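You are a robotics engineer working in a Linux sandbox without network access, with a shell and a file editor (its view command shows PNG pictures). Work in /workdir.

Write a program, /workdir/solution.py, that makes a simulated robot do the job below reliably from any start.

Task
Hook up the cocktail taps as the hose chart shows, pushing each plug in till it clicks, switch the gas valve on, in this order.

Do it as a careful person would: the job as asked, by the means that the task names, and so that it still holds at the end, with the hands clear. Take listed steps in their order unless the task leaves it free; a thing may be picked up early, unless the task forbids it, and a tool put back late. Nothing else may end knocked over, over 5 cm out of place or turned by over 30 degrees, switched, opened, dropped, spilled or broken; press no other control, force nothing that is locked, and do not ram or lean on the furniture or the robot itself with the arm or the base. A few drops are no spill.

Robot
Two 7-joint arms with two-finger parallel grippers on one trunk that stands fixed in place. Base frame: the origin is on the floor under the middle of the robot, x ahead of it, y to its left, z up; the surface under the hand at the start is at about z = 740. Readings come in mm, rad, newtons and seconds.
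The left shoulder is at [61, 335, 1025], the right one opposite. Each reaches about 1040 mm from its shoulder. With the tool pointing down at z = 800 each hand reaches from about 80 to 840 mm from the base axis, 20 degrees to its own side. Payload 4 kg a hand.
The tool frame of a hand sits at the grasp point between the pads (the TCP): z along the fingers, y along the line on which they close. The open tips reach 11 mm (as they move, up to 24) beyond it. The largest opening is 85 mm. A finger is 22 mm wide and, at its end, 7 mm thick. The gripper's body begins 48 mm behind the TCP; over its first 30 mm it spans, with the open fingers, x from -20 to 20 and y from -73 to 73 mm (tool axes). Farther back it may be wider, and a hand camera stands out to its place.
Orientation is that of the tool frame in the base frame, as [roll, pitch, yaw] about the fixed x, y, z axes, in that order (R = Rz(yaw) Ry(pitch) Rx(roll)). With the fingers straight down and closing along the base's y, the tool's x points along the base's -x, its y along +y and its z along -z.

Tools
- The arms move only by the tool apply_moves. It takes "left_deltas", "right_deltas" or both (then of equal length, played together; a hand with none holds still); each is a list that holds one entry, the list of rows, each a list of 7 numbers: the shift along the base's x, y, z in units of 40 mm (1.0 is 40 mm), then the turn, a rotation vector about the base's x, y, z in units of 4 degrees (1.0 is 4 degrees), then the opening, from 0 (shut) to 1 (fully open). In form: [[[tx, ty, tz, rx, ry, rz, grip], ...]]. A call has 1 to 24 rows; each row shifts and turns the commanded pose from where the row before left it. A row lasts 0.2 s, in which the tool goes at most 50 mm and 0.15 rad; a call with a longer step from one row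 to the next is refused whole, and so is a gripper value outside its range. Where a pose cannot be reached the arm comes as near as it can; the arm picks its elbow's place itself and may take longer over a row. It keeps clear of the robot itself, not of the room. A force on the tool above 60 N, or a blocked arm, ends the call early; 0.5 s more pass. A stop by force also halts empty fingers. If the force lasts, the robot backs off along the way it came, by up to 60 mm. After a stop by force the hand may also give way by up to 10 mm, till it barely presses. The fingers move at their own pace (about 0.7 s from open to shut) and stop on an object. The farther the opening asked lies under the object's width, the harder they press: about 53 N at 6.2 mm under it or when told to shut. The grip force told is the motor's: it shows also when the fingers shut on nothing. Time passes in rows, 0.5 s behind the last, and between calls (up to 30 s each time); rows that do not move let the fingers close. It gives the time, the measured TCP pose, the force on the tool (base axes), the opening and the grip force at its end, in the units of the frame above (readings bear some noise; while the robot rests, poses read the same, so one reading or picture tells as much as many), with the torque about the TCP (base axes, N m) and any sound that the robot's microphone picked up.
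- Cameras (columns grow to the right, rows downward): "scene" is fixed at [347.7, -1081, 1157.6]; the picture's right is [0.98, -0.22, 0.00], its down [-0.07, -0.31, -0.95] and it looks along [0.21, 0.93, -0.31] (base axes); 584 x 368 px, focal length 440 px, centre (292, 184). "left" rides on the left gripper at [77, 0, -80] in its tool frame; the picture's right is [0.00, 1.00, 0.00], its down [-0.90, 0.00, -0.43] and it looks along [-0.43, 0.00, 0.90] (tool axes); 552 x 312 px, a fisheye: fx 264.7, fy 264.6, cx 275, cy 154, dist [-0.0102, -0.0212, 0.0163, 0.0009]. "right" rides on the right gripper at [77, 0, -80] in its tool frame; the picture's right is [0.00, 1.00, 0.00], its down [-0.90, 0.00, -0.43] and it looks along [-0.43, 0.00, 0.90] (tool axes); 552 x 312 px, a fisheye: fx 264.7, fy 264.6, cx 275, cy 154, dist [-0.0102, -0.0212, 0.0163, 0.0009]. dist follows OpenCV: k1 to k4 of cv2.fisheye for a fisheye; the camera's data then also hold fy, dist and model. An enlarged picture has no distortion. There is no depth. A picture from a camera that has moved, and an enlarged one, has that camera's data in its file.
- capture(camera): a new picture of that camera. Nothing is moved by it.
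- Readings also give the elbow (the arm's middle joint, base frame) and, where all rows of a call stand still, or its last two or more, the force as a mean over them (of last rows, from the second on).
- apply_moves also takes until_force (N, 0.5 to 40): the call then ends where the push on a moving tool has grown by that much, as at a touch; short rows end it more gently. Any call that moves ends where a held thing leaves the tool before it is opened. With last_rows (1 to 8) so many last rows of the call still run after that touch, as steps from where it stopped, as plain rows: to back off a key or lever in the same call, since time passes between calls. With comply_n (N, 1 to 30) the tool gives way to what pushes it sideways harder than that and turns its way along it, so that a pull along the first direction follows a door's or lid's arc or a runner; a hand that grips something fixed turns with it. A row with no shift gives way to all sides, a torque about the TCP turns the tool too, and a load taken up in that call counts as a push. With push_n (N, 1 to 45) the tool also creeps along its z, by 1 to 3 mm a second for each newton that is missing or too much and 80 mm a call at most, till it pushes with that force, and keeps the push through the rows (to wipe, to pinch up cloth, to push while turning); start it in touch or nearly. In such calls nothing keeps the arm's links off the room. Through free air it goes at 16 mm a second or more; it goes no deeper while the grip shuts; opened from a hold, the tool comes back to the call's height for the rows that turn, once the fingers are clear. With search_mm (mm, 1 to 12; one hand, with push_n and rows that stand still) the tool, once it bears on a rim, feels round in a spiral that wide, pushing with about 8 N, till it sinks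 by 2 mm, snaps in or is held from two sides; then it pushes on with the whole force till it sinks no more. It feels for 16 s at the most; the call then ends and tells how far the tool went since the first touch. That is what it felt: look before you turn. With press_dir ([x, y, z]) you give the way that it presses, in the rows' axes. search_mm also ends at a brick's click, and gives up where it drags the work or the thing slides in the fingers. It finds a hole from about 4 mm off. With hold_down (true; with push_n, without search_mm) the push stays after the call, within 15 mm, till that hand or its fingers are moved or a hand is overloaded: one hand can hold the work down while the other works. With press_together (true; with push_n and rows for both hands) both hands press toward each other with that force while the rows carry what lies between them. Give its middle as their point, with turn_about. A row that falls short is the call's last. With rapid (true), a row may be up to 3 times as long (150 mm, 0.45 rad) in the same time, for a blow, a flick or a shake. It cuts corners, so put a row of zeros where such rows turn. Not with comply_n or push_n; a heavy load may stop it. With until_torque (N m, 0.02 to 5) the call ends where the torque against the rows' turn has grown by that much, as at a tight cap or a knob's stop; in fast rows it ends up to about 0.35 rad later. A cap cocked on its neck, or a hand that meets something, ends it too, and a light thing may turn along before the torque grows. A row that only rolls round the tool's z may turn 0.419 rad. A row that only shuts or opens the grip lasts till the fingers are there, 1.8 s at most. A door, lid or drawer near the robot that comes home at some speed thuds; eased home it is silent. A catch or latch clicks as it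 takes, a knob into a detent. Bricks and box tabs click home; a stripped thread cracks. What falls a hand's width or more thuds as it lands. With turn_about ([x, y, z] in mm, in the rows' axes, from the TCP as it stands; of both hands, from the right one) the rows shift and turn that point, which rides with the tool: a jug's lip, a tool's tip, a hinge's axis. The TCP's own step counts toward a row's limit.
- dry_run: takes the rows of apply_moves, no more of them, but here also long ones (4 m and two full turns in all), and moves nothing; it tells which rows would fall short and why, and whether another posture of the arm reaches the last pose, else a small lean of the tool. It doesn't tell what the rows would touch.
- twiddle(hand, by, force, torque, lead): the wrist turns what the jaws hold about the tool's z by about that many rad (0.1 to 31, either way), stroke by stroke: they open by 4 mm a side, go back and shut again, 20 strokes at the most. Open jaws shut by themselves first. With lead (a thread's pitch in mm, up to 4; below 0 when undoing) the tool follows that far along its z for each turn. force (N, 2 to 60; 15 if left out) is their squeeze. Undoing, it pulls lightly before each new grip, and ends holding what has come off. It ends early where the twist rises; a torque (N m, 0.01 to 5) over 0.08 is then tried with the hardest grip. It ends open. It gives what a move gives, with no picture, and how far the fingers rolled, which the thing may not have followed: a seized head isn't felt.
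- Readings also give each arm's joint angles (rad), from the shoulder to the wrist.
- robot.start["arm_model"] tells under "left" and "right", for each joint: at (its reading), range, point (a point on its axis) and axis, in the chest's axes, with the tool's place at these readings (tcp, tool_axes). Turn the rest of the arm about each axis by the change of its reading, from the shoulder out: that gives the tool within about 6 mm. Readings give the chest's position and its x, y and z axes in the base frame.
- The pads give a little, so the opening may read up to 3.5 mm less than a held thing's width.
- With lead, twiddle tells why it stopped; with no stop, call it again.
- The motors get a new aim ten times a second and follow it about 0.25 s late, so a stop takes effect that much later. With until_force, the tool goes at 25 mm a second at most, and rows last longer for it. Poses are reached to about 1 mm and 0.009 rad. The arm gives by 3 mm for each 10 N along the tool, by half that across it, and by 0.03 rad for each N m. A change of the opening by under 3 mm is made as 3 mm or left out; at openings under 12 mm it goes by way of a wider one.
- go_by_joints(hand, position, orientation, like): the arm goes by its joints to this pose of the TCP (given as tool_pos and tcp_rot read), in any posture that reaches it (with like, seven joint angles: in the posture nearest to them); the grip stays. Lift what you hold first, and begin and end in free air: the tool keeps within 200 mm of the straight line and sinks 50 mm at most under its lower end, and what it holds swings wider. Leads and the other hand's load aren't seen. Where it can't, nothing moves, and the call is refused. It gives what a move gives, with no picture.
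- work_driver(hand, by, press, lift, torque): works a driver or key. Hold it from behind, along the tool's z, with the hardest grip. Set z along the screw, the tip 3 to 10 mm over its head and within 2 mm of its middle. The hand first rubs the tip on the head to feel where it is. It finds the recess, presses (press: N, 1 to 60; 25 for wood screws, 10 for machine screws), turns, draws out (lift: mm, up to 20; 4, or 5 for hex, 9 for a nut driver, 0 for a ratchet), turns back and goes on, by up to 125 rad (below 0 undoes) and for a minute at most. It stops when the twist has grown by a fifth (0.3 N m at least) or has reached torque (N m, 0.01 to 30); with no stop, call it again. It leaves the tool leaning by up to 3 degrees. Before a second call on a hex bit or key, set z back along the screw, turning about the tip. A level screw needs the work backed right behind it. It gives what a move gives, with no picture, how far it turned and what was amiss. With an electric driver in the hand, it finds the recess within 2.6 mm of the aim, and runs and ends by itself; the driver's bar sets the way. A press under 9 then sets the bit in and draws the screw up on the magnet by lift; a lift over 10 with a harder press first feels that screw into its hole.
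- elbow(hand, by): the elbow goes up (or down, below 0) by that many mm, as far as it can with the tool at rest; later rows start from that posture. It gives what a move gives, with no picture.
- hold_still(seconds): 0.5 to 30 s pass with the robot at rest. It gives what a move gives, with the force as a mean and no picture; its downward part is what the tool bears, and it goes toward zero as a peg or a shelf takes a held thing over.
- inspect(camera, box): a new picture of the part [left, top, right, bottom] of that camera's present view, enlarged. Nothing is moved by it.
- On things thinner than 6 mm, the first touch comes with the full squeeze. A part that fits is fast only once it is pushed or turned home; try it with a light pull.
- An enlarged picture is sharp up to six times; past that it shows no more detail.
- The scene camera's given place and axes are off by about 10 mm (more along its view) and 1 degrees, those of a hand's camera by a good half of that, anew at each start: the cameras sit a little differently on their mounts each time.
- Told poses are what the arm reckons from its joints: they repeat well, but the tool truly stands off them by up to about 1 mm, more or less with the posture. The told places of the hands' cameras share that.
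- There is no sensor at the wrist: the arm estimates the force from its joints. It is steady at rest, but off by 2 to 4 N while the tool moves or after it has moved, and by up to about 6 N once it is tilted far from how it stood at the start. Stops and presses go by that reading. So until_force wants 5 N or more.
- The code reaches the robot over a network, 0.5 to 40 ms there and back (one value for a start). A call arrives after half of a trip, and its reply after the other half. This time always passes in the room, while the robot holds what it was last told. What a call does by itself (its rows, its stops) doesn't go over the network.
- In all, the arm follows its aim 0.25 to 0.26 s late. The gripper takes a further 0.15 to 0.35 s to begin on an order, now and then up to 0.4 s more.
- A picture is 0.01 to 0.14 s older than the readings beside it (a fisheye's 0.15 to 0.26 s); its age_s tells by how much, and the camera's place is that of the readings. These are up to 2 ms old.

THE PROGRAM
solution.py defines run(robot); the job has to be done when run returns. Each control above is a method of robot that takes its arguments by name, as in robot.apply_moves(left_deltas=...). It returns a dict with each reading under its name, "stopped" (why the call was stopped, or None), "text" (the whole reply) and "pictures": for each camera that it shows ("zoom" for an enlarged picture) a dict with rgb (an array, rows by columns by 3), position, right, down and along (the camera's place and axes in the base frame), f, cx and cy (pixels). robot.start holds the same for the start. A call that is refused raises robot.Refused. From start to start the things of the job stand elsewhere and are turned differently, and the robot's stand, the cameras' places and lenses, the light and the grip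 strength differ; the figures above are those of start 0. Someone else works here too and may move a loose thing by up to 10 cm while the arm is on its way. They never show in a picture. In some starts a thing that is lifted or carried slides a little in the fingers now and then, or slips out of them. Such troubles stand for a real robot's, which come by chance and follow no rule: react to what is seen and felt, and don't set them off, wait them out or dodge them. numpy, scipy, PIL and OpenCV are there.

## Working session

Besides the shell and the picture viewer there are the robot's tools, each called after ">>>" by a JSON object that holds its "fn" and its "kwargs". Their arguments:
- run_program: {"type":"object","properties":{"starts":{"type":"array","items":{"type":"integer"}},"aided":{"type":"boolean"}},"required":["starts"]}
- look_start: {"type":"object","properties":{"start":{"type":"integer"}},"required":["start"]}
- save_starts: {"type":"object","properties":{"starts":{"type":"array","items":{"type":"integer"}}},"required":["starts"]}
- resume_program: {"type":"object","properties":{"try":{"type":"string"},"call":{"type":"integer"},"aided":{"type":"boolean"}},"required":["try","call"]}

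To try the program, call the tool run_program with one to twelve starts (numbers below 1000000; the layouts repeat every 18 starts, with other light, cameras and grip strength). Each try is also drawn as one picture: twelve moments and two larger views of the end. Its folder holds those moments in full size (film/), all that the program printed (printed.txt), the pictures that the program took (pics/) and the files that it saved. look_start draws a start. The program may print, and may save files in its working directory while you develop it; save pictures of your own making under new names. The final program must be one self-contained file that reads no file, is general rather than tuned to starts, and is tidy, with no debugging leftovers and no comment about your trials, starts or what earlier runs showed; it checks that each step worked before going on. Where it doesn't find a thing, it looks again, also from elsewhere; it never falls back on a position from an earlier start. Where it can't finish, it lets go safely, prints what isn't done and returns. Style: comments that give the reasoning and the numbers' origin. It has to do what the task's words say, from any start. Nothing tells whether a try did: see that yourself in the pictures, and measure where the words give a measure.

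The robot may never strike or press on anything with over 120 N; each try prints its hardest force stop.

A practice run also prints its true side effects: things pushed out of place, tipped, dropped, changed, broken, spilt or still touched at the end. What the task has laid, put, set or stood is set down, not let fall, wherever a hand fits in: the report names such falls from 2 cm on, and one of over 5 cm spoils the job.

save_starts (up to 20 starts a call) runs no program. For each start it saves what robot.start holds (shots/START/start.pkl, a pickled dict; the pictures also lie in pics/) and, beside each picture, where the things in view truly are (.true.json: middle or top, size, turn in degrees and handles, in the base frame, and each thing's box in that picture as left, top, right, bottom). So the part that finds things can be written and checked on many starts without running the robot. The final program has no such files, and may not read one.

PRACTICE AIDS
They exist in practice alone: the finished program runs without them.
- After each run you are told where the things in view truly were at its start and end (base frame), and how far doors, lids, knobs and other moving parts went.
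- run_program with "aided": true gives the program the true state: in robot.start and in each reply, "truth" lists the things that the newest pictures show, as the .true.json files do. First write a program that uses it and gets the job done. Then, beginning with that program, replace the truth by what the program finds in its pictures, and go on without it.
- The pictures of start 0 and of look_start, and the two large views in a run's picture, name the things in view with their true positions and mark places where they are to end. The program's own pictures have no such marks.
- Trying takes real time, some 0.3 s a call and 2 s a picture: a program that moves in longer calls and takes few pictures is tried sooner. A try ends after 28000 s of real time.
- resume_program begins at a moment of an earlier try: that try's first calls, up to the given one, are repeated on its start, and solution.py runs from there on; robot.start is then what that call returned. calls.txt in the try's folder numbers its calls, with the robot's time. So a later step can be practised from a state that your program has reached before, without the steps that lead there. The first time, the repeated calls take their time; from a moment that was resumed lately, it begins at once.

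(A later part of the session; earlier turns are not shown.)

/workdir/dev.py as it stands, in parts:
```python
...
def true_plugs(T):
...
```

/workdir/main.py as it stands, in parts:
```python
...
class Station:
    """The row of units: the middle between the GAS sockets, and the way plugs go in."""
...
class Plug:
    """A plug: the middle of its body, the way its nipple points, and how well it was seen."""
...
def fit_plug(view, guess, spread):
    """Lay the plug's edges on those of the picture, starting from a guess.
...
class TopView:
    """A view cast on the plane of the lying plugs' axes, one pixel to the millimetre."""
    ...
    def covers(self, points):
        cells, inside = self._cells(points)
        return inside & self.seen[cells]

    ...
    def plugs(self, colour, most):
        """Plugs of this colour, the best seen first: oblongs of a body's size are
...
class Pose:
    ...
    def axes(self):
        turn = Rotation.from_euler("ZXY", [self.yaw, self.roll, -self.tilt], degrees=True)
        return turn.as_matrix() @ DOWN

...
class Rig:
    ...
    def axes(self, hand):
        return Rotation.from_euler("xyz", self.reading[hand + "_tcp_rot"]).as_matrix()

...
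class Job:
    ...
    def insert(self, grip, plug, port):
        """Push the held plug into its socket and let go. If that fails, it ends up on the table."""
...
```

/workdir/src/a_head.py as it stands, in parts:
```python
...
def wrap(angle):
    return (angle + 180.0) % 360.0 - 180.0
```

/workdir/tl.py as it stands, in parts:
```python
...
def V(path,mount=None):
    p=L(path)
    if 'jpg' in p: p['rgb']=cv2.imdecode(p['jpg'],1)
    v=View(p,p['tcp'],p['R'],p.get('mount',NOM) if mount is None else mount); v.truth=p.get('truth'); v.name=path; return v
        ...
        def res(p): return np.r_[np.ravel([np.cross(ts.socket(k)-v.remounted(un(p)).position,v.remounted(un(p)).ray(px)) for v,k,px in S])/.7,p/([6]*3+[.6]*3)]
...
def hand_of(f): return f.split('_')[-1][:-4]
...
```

View /workdir/v/a.png

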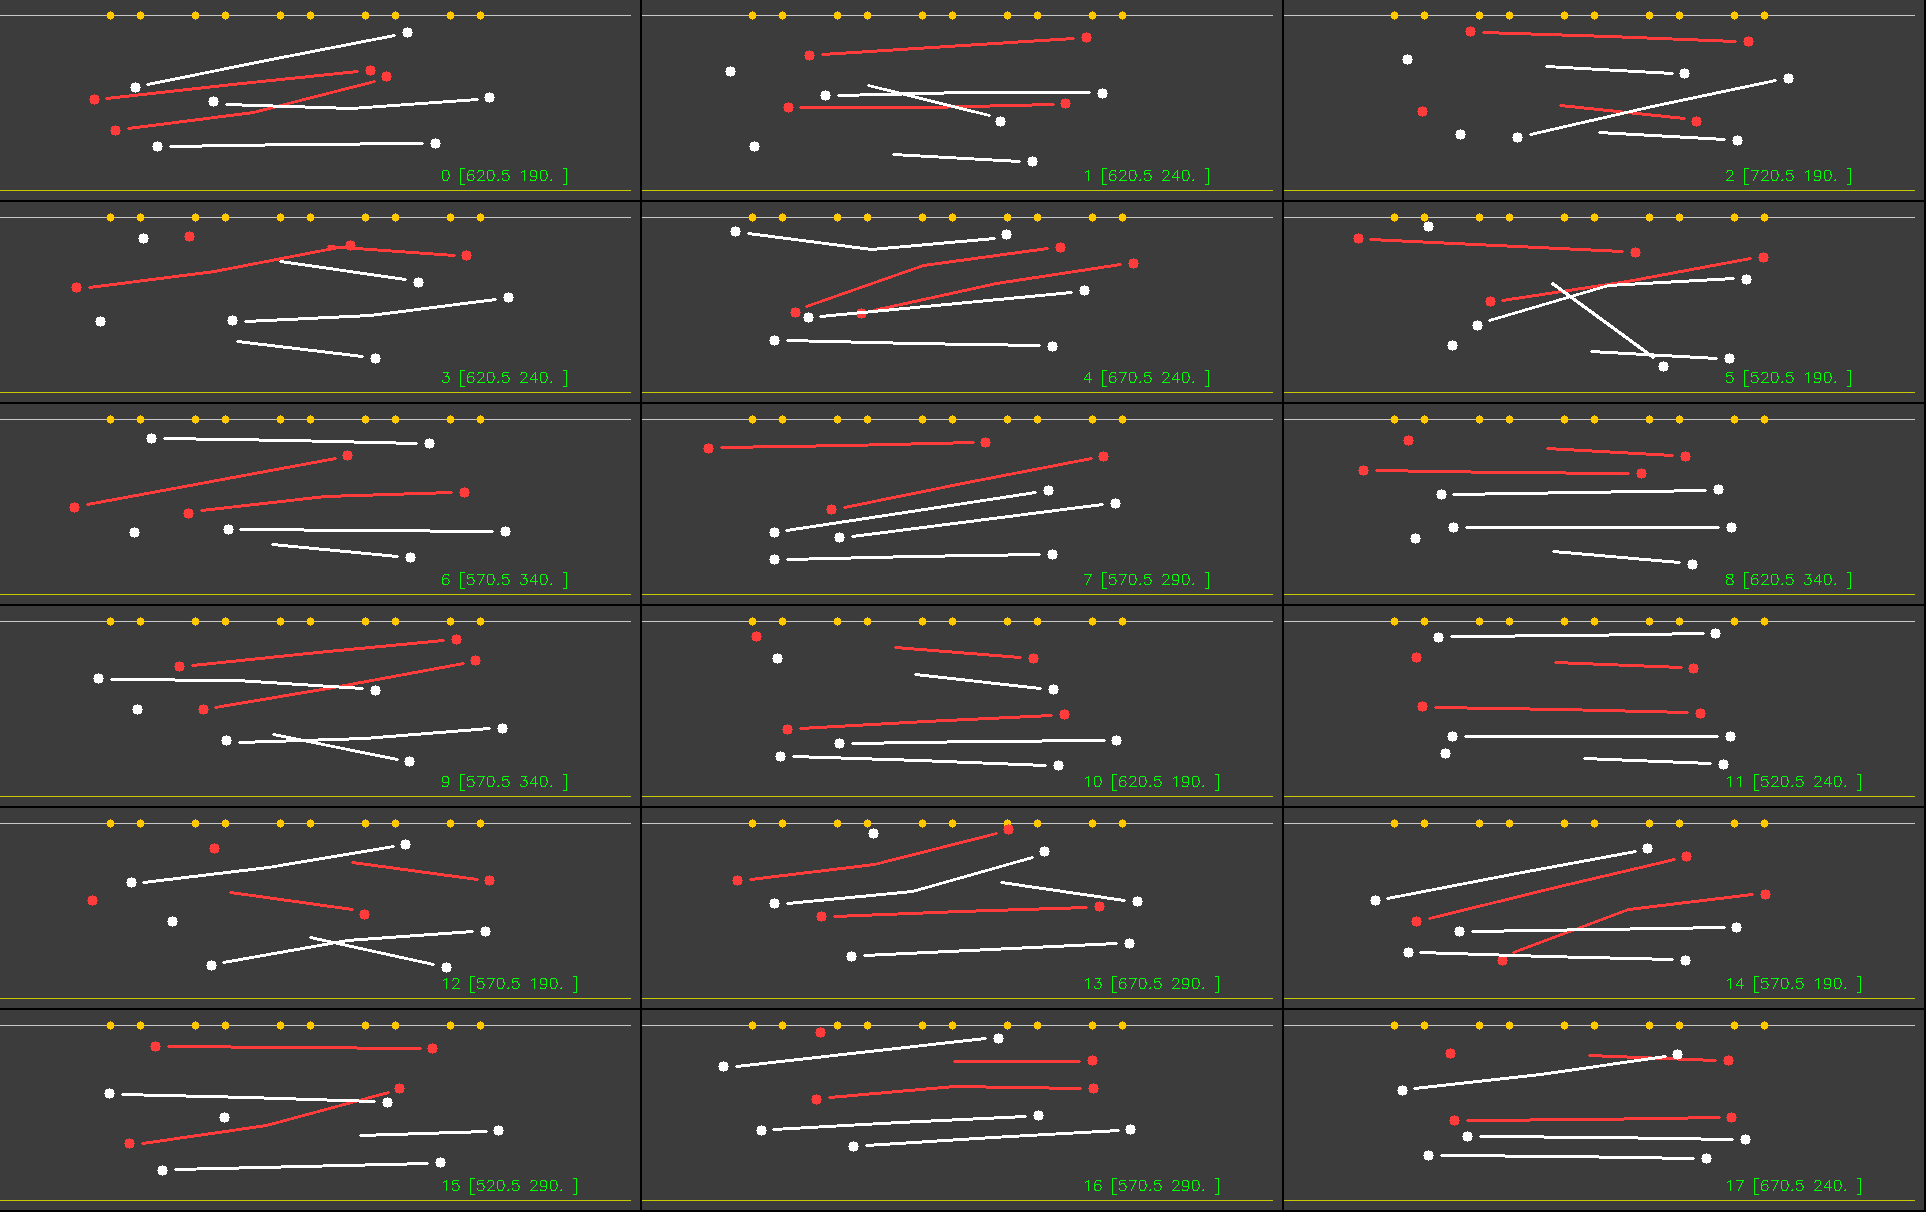

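```bash
cd /workdir && cp main.py main010.py && cat > x1.py <<'EOF'
import pickle, numpy as np, re
def run(robot):
    h='left'; r=robot.start
    def show(tag):
        t=np.array(r[h+'_tool_pos']); P=[np.array(x['centre']) for x in r.get('truth',[]) if 'plug' in x['name']]
        p=min(P,key=lambda c:np.linalg.norm(c-t)) if P else None
        print(tag,'tcp',t,'pitch %.1f'%np.degrees(r[h+'_tcp_rot'][1]),'F',r[h+'_ft_force'],'T',r[h+'_torque'][1],'g',r[h+'_finger_gap'],r[h+'_grip_force'],p,re.findall('heard: \w+',r['text']),(r['stopped'] or '')[:30],list(r['pictures']))
    show('s')
    for k in range(16):
        d=2.0 if abs(r[h+'_ft_force'][0])<30 else 1.0
        r=robot.apply_moves(left_deltas=[[[d/40,0,0,0,0,0,0]]+[[0]*7]*2]); show(k)
        if r['stopped'] or 'snap' in r['text']: break
    for k in range(9):
        r=robot.apply_moves(left_deltas=[[[-2/40,0,0,0,0,0,0]]+[[0]*7]*2]); show(-k)
EOF
cat > solution.py <<'EOF'
import sys
sys.path.insert(0,'/workdir')
import x1
def run(robot): x1.run(robot)
EOF
```

```text
(no output)
```

>>> {"fn": "resume_program", "kwargs": {"try": "010_start9", "call": 53, "aided": true}}

```text
start 9: the program ran to its end; ended at 118 s after 21 calls; force stops 0; side effects: dr plug0a is still touched; picture: runs/011_start9/film.png
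truly, at the start (base frame, mm): red hose middle [507.0, -45.0, 744.0]; red plug middle [479.0, 231.0, 748.0], turned 5.0 degrees; red plug middle [534.0, -322.0, 748.0], turned 5.0 degrees; red hose middle [440.0, -89.0, 744.0]; red plug middle [394.0, 184.0, 748.0], turned 7.0 degrees; red plug middle [491.0, -361.0, 748.0], turned 8.0 degrees; white hose middle [452.0, 116.0, 745.0]; white plug middle [455.0, 393.0, 748.0], turned 179.0 degrees; white plug middle [432.0, -160.0, 748.0], turned -24.0 degrees; white hose middle [335.0, -139.0, 744.0]; white plug middle [332.0, 137.0, 748.0], turned -9.0 degrees; white plug middle [355.0, -415.0, 748.0], turned 0.0 degrees; white hose middle [343.0, 43.0, 746.0]; white plug middle [394.0, 316.0, 748.0], turned 171.0 degrees; white plug middle [289.0, -229.0, 748.0], turned -26.0 degrees; gas valve middle [606.0, 340.0, 876.0], turned to 0.0 degrees (shut 0.0, open 90.0)
truly, at the end (base frame, mm): red hose middle [452.0, 163.0, 757.0]; red plug middle [546.0, 310.0, 795.0], turned -142.0 degrees; red plug middle [539.0, -75.0, 747.0], turned -161.0 degrees; red hose middle [442.0, -100.0, 744.0]; red plug middle [380.0, 169.0, 748.0], turned 18.0 degrees; red plug middle [493.0, -373.0, 748.0], turned 9.0 degrees; white hose middle [452.0, 115.0, 745.0]; white plug middle [455.0, 393.0, 748.0], turned 179.0 degrees; white plug middle [433.0, -161.0, 748.0], turned -23.0 degrees; white hose middle [335.0, -139.0, 744.0]; white plug middle [332.0, 137.0, 748.0], turned -9.0 degrees; white plug middle [355.0, -415.0, 748.0], turned 0.0 degrees; white hose middle [337.0, 43.0, 746.0]; white plug middle [387.0, 315.0, 748.0], turned -17.0 degrees; white plug middle [289.0, -230.0, 748.0], turned -59.0 degrees; gas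 valve middle [606.0, 340.0, 876.0], turned to 0.0 degrees (shut 0.0, open 90.0)
truly, parts that move: gas valve turns from 0 (shut) to 90 (open) degrees: 0 at the start, 0 to 0 on the way, 0 at the end
py:7: SyntaxWarning: invalid escape sequence '\w'
  print(tag,'tcp',t,'pitch %.1f'%np.degrees(r[h+'_tcp_rot'][1]),'F',r[h+'_ft_force'],'T',r[h+'_torque'][1],'g',r[h+'_finger_gap'],r[h+'_grip_force'],p,re.findall('heard: \w+',r['text']),(r['stopped'] or '')[:30],list(r['pictures']))
s tcp [532.  309.7 812.4] pitch 6.3 F [0.2, -0.3, -0.1] T 0.04 g 16.0 42.7 [540. 310. 794.] []  []
0 tcp [533.5 309.8 812.4] pitch 6.4 F [-0.2, -0.5, 0.0] T -0.05 g 16.0 42.6 [542. 310. 795.] []  []
1 tcp [535.7 309.6 812.4] pitch 6.4 F [0.5, -0.6, 0.0] T 0.05 g 16.0 43.0 [544. 310. 795.] []  []
2 tcp [536.4 310.  812.9] pitch 6.3 F [-2.9, -1.1, 1.5] T -0.09 g 16.0 42.5 [545. 310. 795.] []  []
3 tcp [538.4 310.1 813.5] pitch 6.3 F [-2.5, -1.0, 1.0] T 0.11 g 16.0 42.8 [546. 310. 796.] []  []
4 tcp [539.4 310.  813.4] pitch 6.3 F [-5.2, -0.5, 2.3] T 0.08 g 16.0 43.2 [547. 310. 796.] []  []
5 tcp [542.5 309.9 813.6] pitch 6.4 F [-4.2, -0.3, 1.7] T -0.08 g 16.0 42.4 [551. 310. 796.] []  []
6 tcp [543.  310.  813.7] pitch 6.2 F [-6.9, -0.3, 3.5] T 0.0 g 16.0 42.7 [551. 310. 796.] []  []
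7 tcp [543.6 310.  813.7] pitch 6.1 F [-8.8, 0.1, 4.3] T 0.03 g 16.0 42.8 [551. 310. 796.] []  []
8 tcp [544.1 309.9 813.6] pitch 5.9 F [-11.0, 0.2, 5.1] T 0.05 g 16.0 43.3 [552. 310. 796.] []  []
9 tcp [545.  310.1 813.7] pitch 5.8 F [-13.3, -0.4, 5.4] T 0.07 g 16.0 43.1 [553. 310. 796.] []  []
10 tcp [545.4 310.1 813.7] pitch 5.7 F [-16.2, -0.1, 6.2] T 0.17 g 16.0 42.2 [553. 310. 796.] []  []
11 tcp [549.4 310.  813.4] pitch 5.9 F [-13.0, -0.1, 5.2] T 0.04 g 16.0 43.0 [557. 310. 796.] ['heard: snap']  []
0 tcp [549.4 310.  813.3] pitch 6.0 F [-11.1, -0.1, 5.3] T 0.02 g 16.0 43.0 [557. 310. 796.] []  []
-1 tcp [549.4 310.  813.3] pitch 6.2 F [-7.3, -1.0, 3.9] T 0.02 g 16.0 42.8 [557. 310. 796.] []  []
-2 tcp [549.3 310.  813.2] pitch 6.4 F [-2.9, -0.6, 2.6] T 0.0 g 16.0 43.0 [557. 310. 795.] []  []
-3 tcp [549.3 310.1 813.1] pitch 6.5 F [2.7, -1.2, -0.6] T 0.0 g 16.0 43.2 [557. 310. 795.] []  []
-4 tcp [549.2 310.  813. ] pitch 6.7 F [6.6, -0.7, -2.0] T -0.02 g 16.0 43.3 [557. 310. 795.] []  []
-5 tcp [549.  310.  812.9] pitch 6.9 F [10.2, -1.1, -3.4] T -0.04 g 16.0 43.6 [557. 310. 795.] []  []
-6 tcp [546.9 309.9 813.1] pitch 6.9 F [10.3, -0.3, -3.5] T -0.11 g 16.0 42.9 [555. 310. 795.] []  []
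-7 tcp [541.2 310.  813.3] pitch 6.6 F [3.3, -0.4, 0.2] T 0.07 g 16.0 42.8 [549. 310. 796.] []  []
-8 tcp [537.6 309.9 813.2] pitch 6.5 F [0.3, 0.0, 3.0] T 0.08 g 16.0 43.0 [546. 310. 795.] ['heard: pop']  []
```

```bash
cd /workdir && cat > /tmp/h.py <<'EOF'
from tl import *
rows=[]
for run in sorted(glob.glob('runs/010_*')):
    for f in sorted(glob.glob(run+'/v*sightheld*')):
        v=V(f); P=[t for t in v.truth if 'plug' in t['name']]
        t=min(P,key=lambda t:np.linalg.norm(t['centre']-v.tcp)); col=t['name'].split()[0]
        c=(np.array(t['centre'])-v.tcp)@v.tool_axes
        ax=np.array([-math.cos(math.radians(8)),0,math.sin(math.radians(8))])*[1,1,1]
        mid=np.array([0,0,17.6])+2*ax
        g=Plug(col,v.tcp+v.tool_axes@mid,v.tool_axes@ax)
        out=[]
        for sp in ((5,1.5,0,2,0),(5,1.5,1,2,3)):
            p=max((fit_plug(v,Plug(col,g.at+a*g.axis,g.axis),sp) for a in (0,-5,5)),key=lambda p:p.score-np.linalg.norm(p.at-g.at)/200)
            e=p.at+2.5*p.axis-t['centre']; out+= [*e,p.pitch-g.pitch,p.score]
        e=g.at+2.5*g.axis-t['centre']
        rows.append([*e,*out]); print(run[-6:],f.split('/')[-1][:4],hand_of(f)[0],col[0],np.round(e,1),np.round(out[:5],2),np.round(out[5:],2))
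r=np.array(rows); print(np.median(r,0).round(1)); print(r.std(0).round(1))
EOF
./py /tmp/h.py
```

```text
start0 v019 r w [ 0.2  0.2 -1.3] [ 1.03  0.42 -1.26  0.    0.55] [ 1.03  0.4  -1.2  -2.    0.58]
start0 v025 l w [-1.5 -0.3  0.2] [-1.88  0.21  0.18 -0.    0.56] [-2.65 -0.11  0.87  0.17  0.58]
start0 v040 r r [-0.1 -0.2  0.3] [-0.5   0.04  0.27 -0.    0.61] [-0.95 -0.05  0.78  0.87  0.63]
start0 v046 l r [0.5 0.1 0.6] [-1.06  0.78  0.6  -0.    0.64] [-0.15  0.77 -0.3   0.87  0.66]
start0 v056 r w [0.2 0.2 0.5] [ 0.24  0.33  0.48 -0.    0.6 ] [-0.08  0.34  0.83  0.77  0.63]
start0 v063 r w [-0.5  0.3 -0.5] [ 0.39  0.87 -0.52 -0.    0.5 ] [-1.4   0.79  1.04 -2.87  0.56]
start0 v084 r r [ 2.9 -0.3  0. ] [-0.03  0.24 -0.   -0.    0.68] [-0.16  0.07  0.38  0.87  0.71]
start0 v090 l r [-0.8  0.1  0.3] [-1.63  0.77  0.28 -0.    0.64] [-0.56  0.77 -0.79  1.5   0.68]
start0 v091 l r [-0.6 -0.1  0.2] [-1.69  0.12  0.25  0.    0.58] [-1.08  0.16  0.26  3.87  0.7 ]
start0 v092 l r [-0.2 -0.  -0.4] [-0.64  0.22 -0.35  0.    0.56] [-1.7   0.15  0.17  6.45  0.67]
start0 v098 l r [-0.9 -0.   0.1] [-1.06  0.52  0.06  0.    0.68] [-0.37  0.52 -0.54  1.5   0.7 ]
start0 v107 r w [-1.3 -0.4  0.1] [-0.67 -0.06  0.07 -0.    0.54] [-2.   -0.08  1.53 -0.12  0.6 ]
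start3 v021 l w [-1.9  0.1 -0.2] [-0.7  -0.74 -0.16  0.    0.56] [-0.35 -0.81 -0.33  0.8   0.57]
start3 v028 r w [-5.8  0.3  0.4] [-0.1   0.04  0.38 -0.    0.54] [-0.9   0.01  0.96 -0.47  0.54]
start5 v028 l r [-0.7 -0.6 -0. ] [ 0.06 -0.83 -0.02 -0.    0.66] [-0.66 -0.73  0.5   1.    0.68]
start5 v040 r r [3.8 0.  0.5] [ 0.07 -0.41  0.48  0.    0.69] [ 0.85 -0.55 -0.13  1.5   0.69]
start5 v065 r w [0.2 0.2 0.5] [-0.85 -0.29  0.48 -0.    0.56] [-1.15 -0.28  0.77 -1.1   0.57]
start5 v066 r w [ 2.  -0.1  0.6] [3.88 4.16 0.52 0.   0.32] [3.05 4.17 0.94 1.47 0.32]
start5 v074 r w [-0.5  0.1  0.1] [ 0.16 -0.15  0.08 -0.    0.54] [-0.62 -0.15  0.73  0.25  0.56]
start5 v082 r w [-4.7 -0.5 -0.4] [ 0.37 -0.49 -0.44  0.    0.55] [-0.06 -0.63 -0.05  1.    0.57]
start9 v021 l r [-1.3 -0.1  0.5] [ 0.11 -0.35  0.46  0.    0.64] [-0.34 -0.35  0.51  1.1   0.66]
start9 v022 l r [-1.5 -0.7  0.5] [-1.08 -0.97  0.51  0.    0.59] [-0.58 -0.99  0.31  3.25  0.67]
start9 v023 l r [-0.8 -0.1 -0.6] [ 1.37 -0.61 -0.74  0.    0.53] [-1.47 -0.58  0.34  5.1   0.69]
start9 v033 r r [-0.8  0.1 -0.9] [ 0.62  0.63 -0.86  0.    0.67] [ 0.64  0.61 -0.56 -3.37  0.74]
start9 v034 r r [-0.6 -0.1 -0.7] [ 0.54  0.37 -0.58 -0.    0.69] [ 0.7   0.47 -0.34 -2.1   0.73]
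start9 v072 l w [-0.   0.3 -0.2] [-0.16  0.38 -0.22 -0.    0.51] [ 1.58  0.5  -1.69  1.4   0.57]
start9 v073 l w [ 1.9 -0.9 -0.2] [ 1.35 -2.24 -0.19  0.    0.38] [-1.99 -1.03  1.59  6.47  0.47]
start9 v085 l w [-1.8 -0.3  0.6] [-0.44 -0.2   0.58 -0.    0.46] [ 0.63  0.07 -0.62  1.15  0.49]
start9 v086 l w [ 0.8 -0.3 -0.3] [ 1.18  0.89 -0.38  0.01  0.31] [1.56 1.61 0.19 3.13 0.33]
start9 v087 l w [ 0.4 -0.3 -0.1] [ 2.51  6.18 -0.43  0.    0.34] [0.78 6.2  0.78 3.13 0.35]
start9 v095 r w [-1.1  0.2 -0.8] [ 2.48  0.22 -0.82 -0.    0.52] [ 1.93  0.37 -0.23 -4.2   0.58]
start9 v096 r w [-1.3 -0.7 -1.3] [ 1.94 -0.48 -1.05 -0.    0.58] [ 2.11 -0.62 -0.68 -2.1   0.59]
start9 v121 l r [-0.2  0.2 -0. ] [ 0.5  -0.05 -0.03 -0.    0.62] [ 0.18 -0.07  0.17 -3.12  0.66]
start9 v175 l r [ 0.6 -0.4  0.3] [ 0.13 -0.55  0.28 -0.    0.64] [ 0.71 -0.7  -0.42  1.47  0.67]
start9 v176 l r [ 1.6 -0.1 -0.3] [ 0.69 -0.72 -0.25  0.    0.55] [ 1.42 -0.49 -1.21  0.35  0.59]
start9 v188 l r [-0.2  0.2 -0.7] [ 0.55 -0.15 -0.72 -0.    0.58] [-0.4  -0.09 -0.08 -4.    0.7 ]
start9 v225 r w [ 2.7 -0.1  0.3] [ 5.37 -6.94  0.27  0.    0.41] [ 6.46 -6.94 -0.03 -2.62  0.44]
start9 v237 r w [ 1.1 -0.6  0.3] [ 0.01 -0.13  0.29 -0.    0.61] [ 0.27 -0.12  0.2   1.    0.63]
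start9 v238 r w [ 1.5 -0.7  1.1] [2.82 1.37 1.1  0.   0.4 ] [-0.06 -0.28  1.26  2.27  0.61]
[-0.2 -0.1  0.1  0.1  0.   0.1 -0.   0.6 -0.1 -0.1  0.2  0.9  0.6]
[1.8 0.3 0.5 1.5 1.7 0.5 0.  0.1 1.6 1.7 0.7 2.5 0.1]
```

```bash
cd /workdir && cat > /tmp/d.py <<'EOF'
from tl import *
import sys
from multiprocessing import Pool
def truth_of(v,st):
    out=[]
    for p in true_plugs(v.truth):
        if p['c'][2]<760 and p['c'][2]>740: out.append(p)
    return out
def work(f):
    v=V(f); st=Station(*v.picture['station'])
    mid=v.position+v.axes[:,2]*(748-v.position[2])/v.axes[2,2]
    hover='closely' in f
    top=TopView(v,mid,*((55,55) if hover else (200,180)),st)
    T=truth_of(v,st); res=[]; hit=set()
    for col in ('red','white'):
        for p in top.plugs(col,3 if hover else 10):
            if p.score<0.45: continue
            d=[np.linalg.norm((p.at+2.5*p.axis-t['c'])[:2]) if t['colour']==col else 999 for t in T]
            k=int(np.argmin(d)) if d else -1
            ok=k>=0 and d[k]<10
            if ok: hit.add(k)
            res.append((f,hover,col,p.at,p.axis,p.score,ok,None if not ok or T[k]['yaw'] is None else wrap(p.yaw-T[k]['yaw'])))
    for k,t in enumerate(T):
        if k not in hit and top.covers(t['c']+np.array([[25,25,0],[-25,-25,0],[25,-25,0],[-25,25,0]])).all(): res.append((f,hover,t['colour'],t['c'],None,0,True,None))
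    return res
if __name__=='__main__':
    fs=[]
    for run,last in (('0',104),('3',100),('5',103),('9',230)):
        for f in sorted(glob.glob(f'runs/010_start{run}/v*')):
            n=int(f.split('/')[-1][1:4])
            if n<=last and ('closely' in f or 'watch' in f or ('survey' in f and n%2==0)): fs.append(f)
    print(len(fs))
    with Pool(2) as p: R=sum(p.map(work,fs),[])
    pickle.dump(R,open('/tmp/det.pkl','wb'))
    for hover in (False,True):
        r=[x for x in R if x[1]==hover]
        t=np.array([x[5] for x in r if x[6]]); fa=np.array([x[5] for x in r if not x[6]])
        print('hover',hover,'true',len(t),'hist',np.histogram(t,[0,.45,.55,.6,.65,.7,.75,1])[0],'false',np.histogram(fa,[0,.45,.55,.6,.65,.7,.75,1])[0],'flips',sum(1 for x in r if x[7] is not None and abs(x[7])>90))
EOF
time ./py /tmp/d.py
```

```text
203
hover False true 259 hist [  0  10  10  13  12  47 167] false [ 0 73 17  5  1  0  0] flips 19
hover True true 35 hist [ 0  3  1  3  7 12  9] false [0 0 0 0 0 0 0] flips 3
real	1m5.302s
user	1m44.934s
sys	0m22.606s
```

```bash
cd /workdir; ls; wc -l src/*.py; cat src/a_head.py src/b_view.py
```

```text
__pycache__
build.sh
dev.py
lg.py
lib0.py
main.py
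main010.py
pics
py
runs
shots
solution.py
src
start0
t1.py
t2.py
t3.py
t4.py
t5.py
t6.py
t7.py
t8.py
tl.py
v
x1.py
   60 src/a_head.py
   92 src/b_view.py
  140 src/c_station.py
   98 src/d_chart.py
  210 src/e_plugs.py
   31 src/f_checks.py
  217 src/g_rig.py
  175 src/h_bench.py
  560 src/i_job.py
 1583 total
"""Hook up the cocktail taps as the hose chart shows, then open the gas valve.

Plan
  1. Find the row of units by their coloured labels and read the chart.
  2. Find the ten sockets, and with them and the fingers calibrate both hand cameras.
  3. For each line of the chart: take a plug of a hose of that colour, draw the hose
     along until the other camera sees which plug follows (that is its other end), push
     the first plug in, then fetch the second and push it in.
  4. Look that all plugs sit, and only then turn the valve.

Lengths are in mm, angles in degrees, places in the base frame, unless said otherwise.
"""
import itertools
import math
from dataclasses import dataclass

import cv2
import numpy as np
from scipy.optimize import least_squares, linear_sum_assignment
from scipy.spatial.transform import Rotation

TABLE = 740.0                    # the surface under the hands, from the task's description
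UP = np.array([0.0, 0.0, 1.0])

# The equipment's own dimensions, measured in calibrated pictures of it.
UNITS = ("GAS", "SOUR", "HIGHBALL", "CHILLER", "TAPS")      # from left to right
PORTS = ("GAS A", "GAS B", "SOUR GAS", "SOUR OUT", "HIGHBALL GAS", "HIGHBALL OUT",
         "CHILLER IN", "CHILLER OUT", "TAPS 1", "TAPS 2")
UNIT_PITCH = 170.0               # from the middle of one unit to the next
SOCKET_SIDE = 30.0               # a unit's two sockets lie this far beside its middle
SOCKET_HEIGHT = 55.0             # over the table
LABEL_HEIGHT = 95.5              # middle of the 112 x 26 label strip over the table
FRONT = (124.0, 114.0)           # width and height of a unit's front
COUNTER_DEPTH = 350.0            # from the fronts to the counter's near edge
COUNTER_ENDS = (250.0, -1010.0)  # its ends, to the left of the middle of GAS
HOLE_RADIUS = 4.2
PLUG_RADIUS = 8.0
BODY_HALF = 16.0                 # half the length of a plug's coloured body
TIP = 31.0                       # from the middle of the body to the tip of the steel nipple
HANDLE_PLACE = (-35.5, 0.0, 136.0)     # the valve's T-handle on GAS: out, side, height
HANDLE_HALF = (30.0, 6.0)        # half its length and thickness
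HOSE_SPAN = 555.0                # from plug to plug when a hose lies straight


class Failure(Exception):
    """The job cannot go on; the text says why."""


def unit(v):
    return np.asarray(v, float) / np.linalg.norm(v)


def heading(yaw):
    return np.array([math.cos(math.radians(yaw)), math.sin(math.radians(yaw)), 0.0])


def wrap(angle):
    return (angle + 180.0) % 360.0 - 180.0


# ---------------------------------------------------------------------------- pictures

class View:
    """A hand camera's picture, with the tool's pose and the camera's mount on the tool.

    The camera's place is worked out from the tool's, so that a better mount can be
    put in later and so that what is seen is told in the same terms as the moves.
    """

    def __init__(self, picture, tcp, tool_axes, mount, hand=None):
        self.picture, self.hand = picture, hand
        self.rgb = np.ascontiguousarray(picture["rgb"])
        self.tcp, self.tool_axes = tcp, tool_axes
        self.position = tcp + tool_axes @ mount[0]
        self.axes = tool_axes @ mount[1]            # columns: right, down, along
        self.focal = np.array([picture["f"], picture.get("fy", picture["f"])])
        self.centre = np.array([picture["cx"], picture["cy"]])
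        self.dist = picture["dist"] if picture.get("model") == "fisheye" else None

    def remounted(self, mount):
        return View(self.picture, self.tcp, self.tool_axes, mount, self.hand)

    def _bend(self, angle):
        return 1 + angle ** 2 * np.polyval(self.dist[::-1], angle ** 2)

    def pixel(self, points):
        q = (np.asarray(points, float) - self.position) @ self.axes
        if self.dist is None:
            scale = 1 / np.maximum(q[..., 2], 1e-3)
        else:
            radius = np.hypot(q[..., 0], q[..., 1]) + 1e-9
            angle = np.minimum(np.arctan2(radius, q[..., 2]), 1.5)
            scale = angle * self._bend(angle) / radius
        return self.centre + self.focal * q[..., :2] * scale[..., None]

    def ray(self, pixels):
        q = (np.asarray(pixels, float) - self.centre) / self.focal
        radius = np.hypot(q[..., 0], q[..., 1]) + 1e-9
        angle = np.arctan(radius) if self.dist is None else radius
        if self.dist is not None:
            for _ in range(6):
                angle = radius / self._bend(angle)
        across = q * (np.sin(angle) / radius)[..., None]
        return np.concatenate([across, np.cos(angle)[..., None]], -1) @ self.axes.T

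    def shows(self, points, margin=2):
        uv = self.pixel(points)
        height, width = self.rgb.shape[:2]
        inside = ((uv >= margin) & (uv <= [width - 1 - margin, height - 1 - margin])).all(-1)
        if self.dist is not None:                   # the fisheye's corners are black
            inside &= np.linalg.norm(uv - self.centre, axis=-1) < 272 - margin
        return inside

    def sample(self, points, image=None):
        """The picture's colours, or those of a filtered copy, at a 2-d array of places."""
        uv = self.pixel(points).astype(np.float32)
        image = self.rgb.astype(np.float32) if image is None else image
        return cv2.remap(image, uv[..., 0], uv[..., 1], cv2.INTER_LINEAR,
                         borderMode=cv2.BORDER_REPLICATE)


def grid(middle, across, down, half_across, half_down, step):
    """Places on a plane, as the pixels of a picture of it would lie."""
    u = np.arange(-round(half_across / step), round(half_across / step) + 1) * step
    v = np.arange(-round(half_down / step), round(half_down / step) + 1) * step
    return (np.asarray(middle, float) + u[None, :, None] * np.asarray(across, float)
            + v[:, None, None] * np.asarray(down, float))


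def log_colour(rgb):
    """In logarithms, light and colour cast are offsets; the 12 tames the grain in the dark."""
    return np.log(np.asarray(rgb, np.float32) + 12)


def chroma(logs):
    return np.stack([logs[..., 0] - logs[..., 1], logs[..., 2] - logs[..., 1]], -1)


def disc(diameter):
    size = max(1, int(round(diameter))) | 1
    return cv2.getStructuringElement(cv2.MORPH_ELLIPSE, (size, size))


# Which way each label's colour lies from grey, as (log red/green, log blue/green).
LABEL_HUES = np.array([unit(h) for h in ((1.0, 0.0), (0.2, -1.0), (-0.9, -0.4), (-0.8, 0.6))])


def hue_strength(tint, hue):
    """How far a tint goes toward a hue, less what it strays from it."""
    return tint @ hue - np.abs(tint @ [-hue[1], hue[0]])
```

```bash
cd /workdir; cat src/e_plugs.py src/f_checks.py
```

```text
# ---------------------------------------------------------------------------- plugs

@dataclass(eq=False)
class Plug:
    """A plug: the middle of its body, the way its nipple points, and how well it was seen."""
    colour: str
    at: np.ndarray
    axis: np.ndarray
    score: float = 0.0

    @property
    def yaw(self):
        return math.degrees(math.atan2(self.axis[1], self.axis[0]))

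    @property
    def pitch(self):
        return math.degrees(math.asin(self.axis[2]))


def standing_out(logs, colour):
    """The measure in which a plug of this colour exceeds whatever lies round it."""
    return logs[..., 0] - logs[..., 1] if colour == "red" else logs[..., 1]


def firmness(contrast):
    """From 0 to 1 for an edge: a faint one in the sun must count nearly as a strong one."""
    contrast = np.maximum(contrast, 0)
    return contrast / (contrast + 0.12)


def plug_edges(slant):
    """Points on a plug's visible edges, three to an edge, from its profile in close-ups.

    `slant` is the cotangent of the angle between the axis and the line of sight. The
    rows are (along, across, toward the camera, outward along, outward across). Each edge
    comes with its weight and whether the plug's colour lies on its inner side.
    """
    stretch = math.hypot(1, slant)               # lengths along the axis look shorter by this
    far = 1 if slant > 0 else -1                 # the half of a rim that makes the front outline

    def flank(first, last, radius, side):
        return [(a, side * radius, 0, 0, side) for a in np.linspace(first, last, 3)]

    def rim(along, radius, acrosses, half, outward):
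        return [(along, b, half * math.sqrt(radius ** 2 - b ** 2), outward * stretch, 0.5 * b / radius)
                for b in acrosses]

    middle = (-1.8, 0, 1.8)
    edges = [(rim(TIP, 2.0, (-1, 0, 1), far, 1), 1.0, False),
             (rim(15.1, 7.5 if slant > 0 else 3.3, middle, 1, 1), 1.0, False),
             (rim(-BODY_HALF, 5.2, middle, 1, -1), 1.0, False),          # body to ferrule
             (rim(-23.7, 3.3, middle, 1, -1), 1.0, False)]               # ferrule to hose
    for side in (-1, 1):
        edges += [(flank(a, a + 6.5, PLUG_RADIUS, side), 1.0, True) for a in (-12.0, -2.5, 7.0)]
        edges += [(rim(15.3, 7.6, side * np.array([4.8, 5.6, 6.4]), far, 1), 1.5, True),
                  (rim(-14.5, 7.6, side * np.array([5.9, 6.4, 6.9]), -far, -1), 1.0, True),
                  (flank(min(18 + 8 * max(slant, 0), 27), 28.5, 3.3, side), 0.7, False),
                  (flank(-21, -23.5, 4.5, side), 0.3, False)]
    rows, weights, coloured = zip(*edges)
    return np.array(rows, float), np.array(weights), np.array(coloured)


def fit_plug(view, guess, spread):
    """Lay the plug's edges on those of the picture, starting from a guess.

    `spread` tells how far off the guess may be: along, across and up in mm, then yaw and
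    pitch in degrees; 0 keeps a value. The score is about 0.75 for a clear plug.
    """
    spread = np.array(spread, float)
    left = heading(guess.yaw + 90)
    frame = np.array([guess.axis, left, np.cross(guess.axis, left)])
    line = guess.at - view.position
    rows, weights, coloured = plug_edges(line @ guess.axis / np.linalg.norm(np.cross(line, guess.axis)))
    pixel = np.linalg.norm(line) / view.focal[0]
    logs = log_colour(view.rgb)

    def place(changes):
        axes = guess.axis + np.tan(np.radians(changes[:, 3:])) @ frame[1:]
        return guess.at + changes[:, :3] @ frame, axes / np.linalg.norm(axes, axis=1, keepdims=True)

    def scores(changes, image, width):
        middles, axes = place(changes)
        sides = np.cross(axes, middles - view.position)
        sides /= np.linalg.norm(sides, axis=1, keepdims=True)
        outward = np.pad(rows[..., 3:], ((0, 0), (0, 0), (0, 1)))
        own = np.stack([rows[..., :3] + way * width * outward for way in (-1, 1)]).reshape(-1, 3)
        points = middles[:, None] + own @ np.stack([axes, sides, np.cross(axes, sides)], 1)
        inner, outer = view.sample(points, image).reshape(len(changes), 2, -1, 3, 3).swapaxes(0, 1)
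        step = inner - outer
        each = np.where(coloured[:, None], firmness(standing_out(step, guess.colour)),
                        firmness(np.abs(step).max(-1))).mean(-1)
        # A geometric mean, so that a few strong edges can't make up for missing ones.
        return np.exp(np.log(each + 0.15) @ weights / weights.sum()) - 0.15

    free = spread > 0
    moves = np.zeros((3 ** free.sum(), 5))
    moves[:, free] = list(itertools.product((0, -1, 1), repeat=free.sum()))
    moves *= [1, 1, 1, 2.5, 5]
    if free[2]:                                  # the picture changes least along the line of sight
        moves[:, :3] = moves[:, :3] @ np.array([[1, 0, 0], [0, 1, 0], 4 * frame @ unit(line)])
    change = np.zeros(5)
    for width in np.maximum((2.0, 1.2, 0.7, 0.5), 1.3 * pixel):      # from blunt to sharp
        image = cv2.GaussianBlur(logs, (0, 0), 0.45 * width / pixel)
        for size in (0.6 * width, 0.25 * width):
            for _ in range(12):
                tried = change + moves * size
                found = scores(tried, image, width)
                best = (found - 0.01 * ((tried[:, free] / spread[free]) ** 2).sum(1)).argmax()
                change, score = tried[best], found[best]
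                if best == 0:
                    break
    middles, axes = place(change[None])
    return Plug(guess.colour, middles[0], axes[0], score)


def fit_lying(view, guess):
    """Fit a plug on the table either way round. Two hoses that cross have much the same
    outline, so the score is marked down if the body is patchy or duller than its hose."""
    plug = max((fit_plug(view, Plug(guess.colour, guess.at, way * guess.axis), (4, 3, 0, 8, 0))
                for way in (-1, 1)), key=lambda fit: fit.score)
    side = unit(np.cross(plug.axis, plug.at - view.position))
    body = log_colour(view.sample(grid(plug.at, plug.axis, side, 10, 5, 2.5)))
    around = log_colour(view.sample(grid(plug.at, plug.axis, side, 40, 24, 4.0)))
    if (np.median(standing_out(body, "red")) > 0.45) != (plug.colour == "red"):
        plug.score = 0.0
    body, around = standing_out(body, plug.colour), standing_out(around, plug.colour)
    patchy = np.median(np.ptp(body, axis=0)) - 0.25
    dull = np.percentile(around, 90) - np.median(body)
    plug.score -= 0.15 * max(patchy, 0) + 0.3 * max(dull, 0)
    return plug


class TopView:
    """A view cast on the plane of the lying plugs' axes, one pixel to the millimetre."""

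    def __init__(self, view, middle, half_length, half_depth, station):
        self.view = view
        self.axes = np.array([-station.left, -station.inward])
        self.places = grid([middle[0], middle[1], TABLE + PLUG_RADIUS], *self.axes,
                           half_length, half_depth, 1.0)
        self.seen = view.shows(self.places, 8) & station.on_counter(self.places, -10)
        self.logs = cv2.GaussianBlur(log_colour(view.sample(self.places)), (0, 0), 0.9)
        self.clutter = self._clutter()

    def _cells(self, points):
        uv = np.rint((np.asarray(points) - self.places[0, 0]) @ self.axes.T).astype(int)
        inside = np.clip(uv, 0, np.array(self.seen.shape[::-1]) - 1)
        return (inside[..., 1], inside[..., 0]), (inside == uv).all(-1)

    def covers(self, points):
        cells, inside = self._cells(points)
        return inside & self.seen[cells]

    def taken(self, points):
        """Whether a hose or plug is seen at these places."""
        return self.covers(points) & self.clutter[self._cells(points)[0]]

    def _clutter(self):
        # Hoses are both narrow and lighter than most of what lies round them; a patch of
        # sun is only the latter, a strip of table between two shadows only the former.
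        light = self.logs[..., 0].copy()
        narrow = cv2.morphologyEx(light, cv2.MORPH_TOPHAT, disc(15))
        lighter = light - cv2.medianBlur((light * 44 + 0.5).astype(np.uint8), 61) / 44
        peak = cv2.dilate(narrow, disc(7))
        burnt_out = light > log_colour(245)
        white = (narrow > np.maximum(0.14, 0.5 * peak)) & ((lighter > 0.14) | burnt_out)
        white |= burnt_out & (narrow > 0.06)
        red = standing_out(self.logs, "red")
        mask = (white | (red - np.median(red) > 0.45)).astype(np.uint8)
        return cv2.morphologyEx(mask, cv2.MORPH_OPEN, disc(3)) > 0

    def plugs(self, colour, most):
        """Plugs of this colour, the best seen first: oblongs of a body's size are
        sought in all places and directions, and the `most` best are then fitted."""
        rim, (height, width) = 24, self.seen.shape
        padded = np.pad(standing_out(self.logs, colour), rim, mode="edge")

        def read(yaw, along, across):
            u, v = np.rint(self.axes @ (along * heading(yaw) + across * heading(yaw + 90))).astype(int)
            return padded[rim + v:rim + v + height:2, rim + u:rim + u + width:2]

        yaws, oblong = np.arange(0.0, 180.0, 7.5), []
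        for yaw in yaws:
            total = 0
            for i, j in itertools.product((-1, 1), repeat=2):
                flank = sum(read(yaw, a * i, 5.5 * j) - read(yaw, a * i, 10.5 * j) for a in (3, 11)) / 2
                corner = read(yaw, 11 * i, 5.5 * j) - read(yaw, 21 * i, 6.5 * j)
                total = total + np.log(firmness(flank) + 0.1) + np.log(firmness(corner) + 0.1)
            oblong.append(np.exp(total / 8) - 0.1)
        best, yaw_at = np.max(oblong, 0) * self.seen[::2, ::2], yaws[np.argmax(oblong, 0)]
        places, found = self.places[::2, ::2], []
        for _ in range(most):
            at = np.unravel_index(best.argmax(), best.shape)
            if best[at] < 0.2:
                break
            best[np.linalg.norm(places - places[at], axis=-1) < 13] = 0
            found.append(fit_lying(self.view, Plug(colour, places[at], heading(yaw_at[at]))))
        return distinct(found)


def distinct(plugs):
    """Of plugs that lie in one another's place, keep the best seen."""
    kept = []
    for plug in sorted(plugs, key=lambda plug: -plug.score):
        if all(abs((plug.at - k.at) @ k.axis) > 28 or np.linalg.norm(np.cross(plug.at - k.at, k.axis)) > 11
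               for k in kept):
            kept.append(plug)
    return kept


def seated_plug(view, station, port, colour):
    """The plug seen in this socket, or None. The nipple is hidden, so it scores less."""
    starts = [Plug(colour, station.socket(port) - (BODY_HALF + out) * station.inward, station.inward)
              for out in (0, 5, 10)]
    plug = max((fit_plug(view, start, (5, 1.5, 0, 2, 0)) for start in starts), key=lambda fit: fit.score)
    return plug if plug.score > 0.3 else None


# ---------------------------------------------------------------------------- the valve

def find_handle(view, station):
    """The yellow handle's middle and its turn from OFF (along the row), or None."""
    step = 0.5
    places = grid(station.place(*HANDLE_PLACE), station.left, station.inward, 48, 48, step)
    logs = cv2.GaussianBlur(log_colour(view.sample(places)), (0, 0), 1.5)
    yellow = logs[..., 1] - logs[..., 2]
    mask = (yellow > np.median(yellow) + 0.3).astype(np.uint8)
    mask = cv2.morphologyEx(mask, cv2.MORPH_OPEN, disc(8 / step))        # drops the copper pipe
    labels = cv2.connectedComponents(mask)[1]
    label = labels[len(labels) // 2, len(labels) // 2]
    if label == 0:
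        return None
    points = places[labels == label]
    spreads, ways = np.linalg.eigh(np.cov(points[:, :2].T))
    length = math.sqrt(12 * spreads[1])                                  # of an even bar
    if not 0.8 < length / (2 * HANDLE_HALF[0]) < 1.4:
        return None
    turned = math.degrees(math.atan2(ways[1, 1], ways[0, 1])) - station.yaw - 90
    return points.mean(0), (turned + 45) % 180 - 45
```

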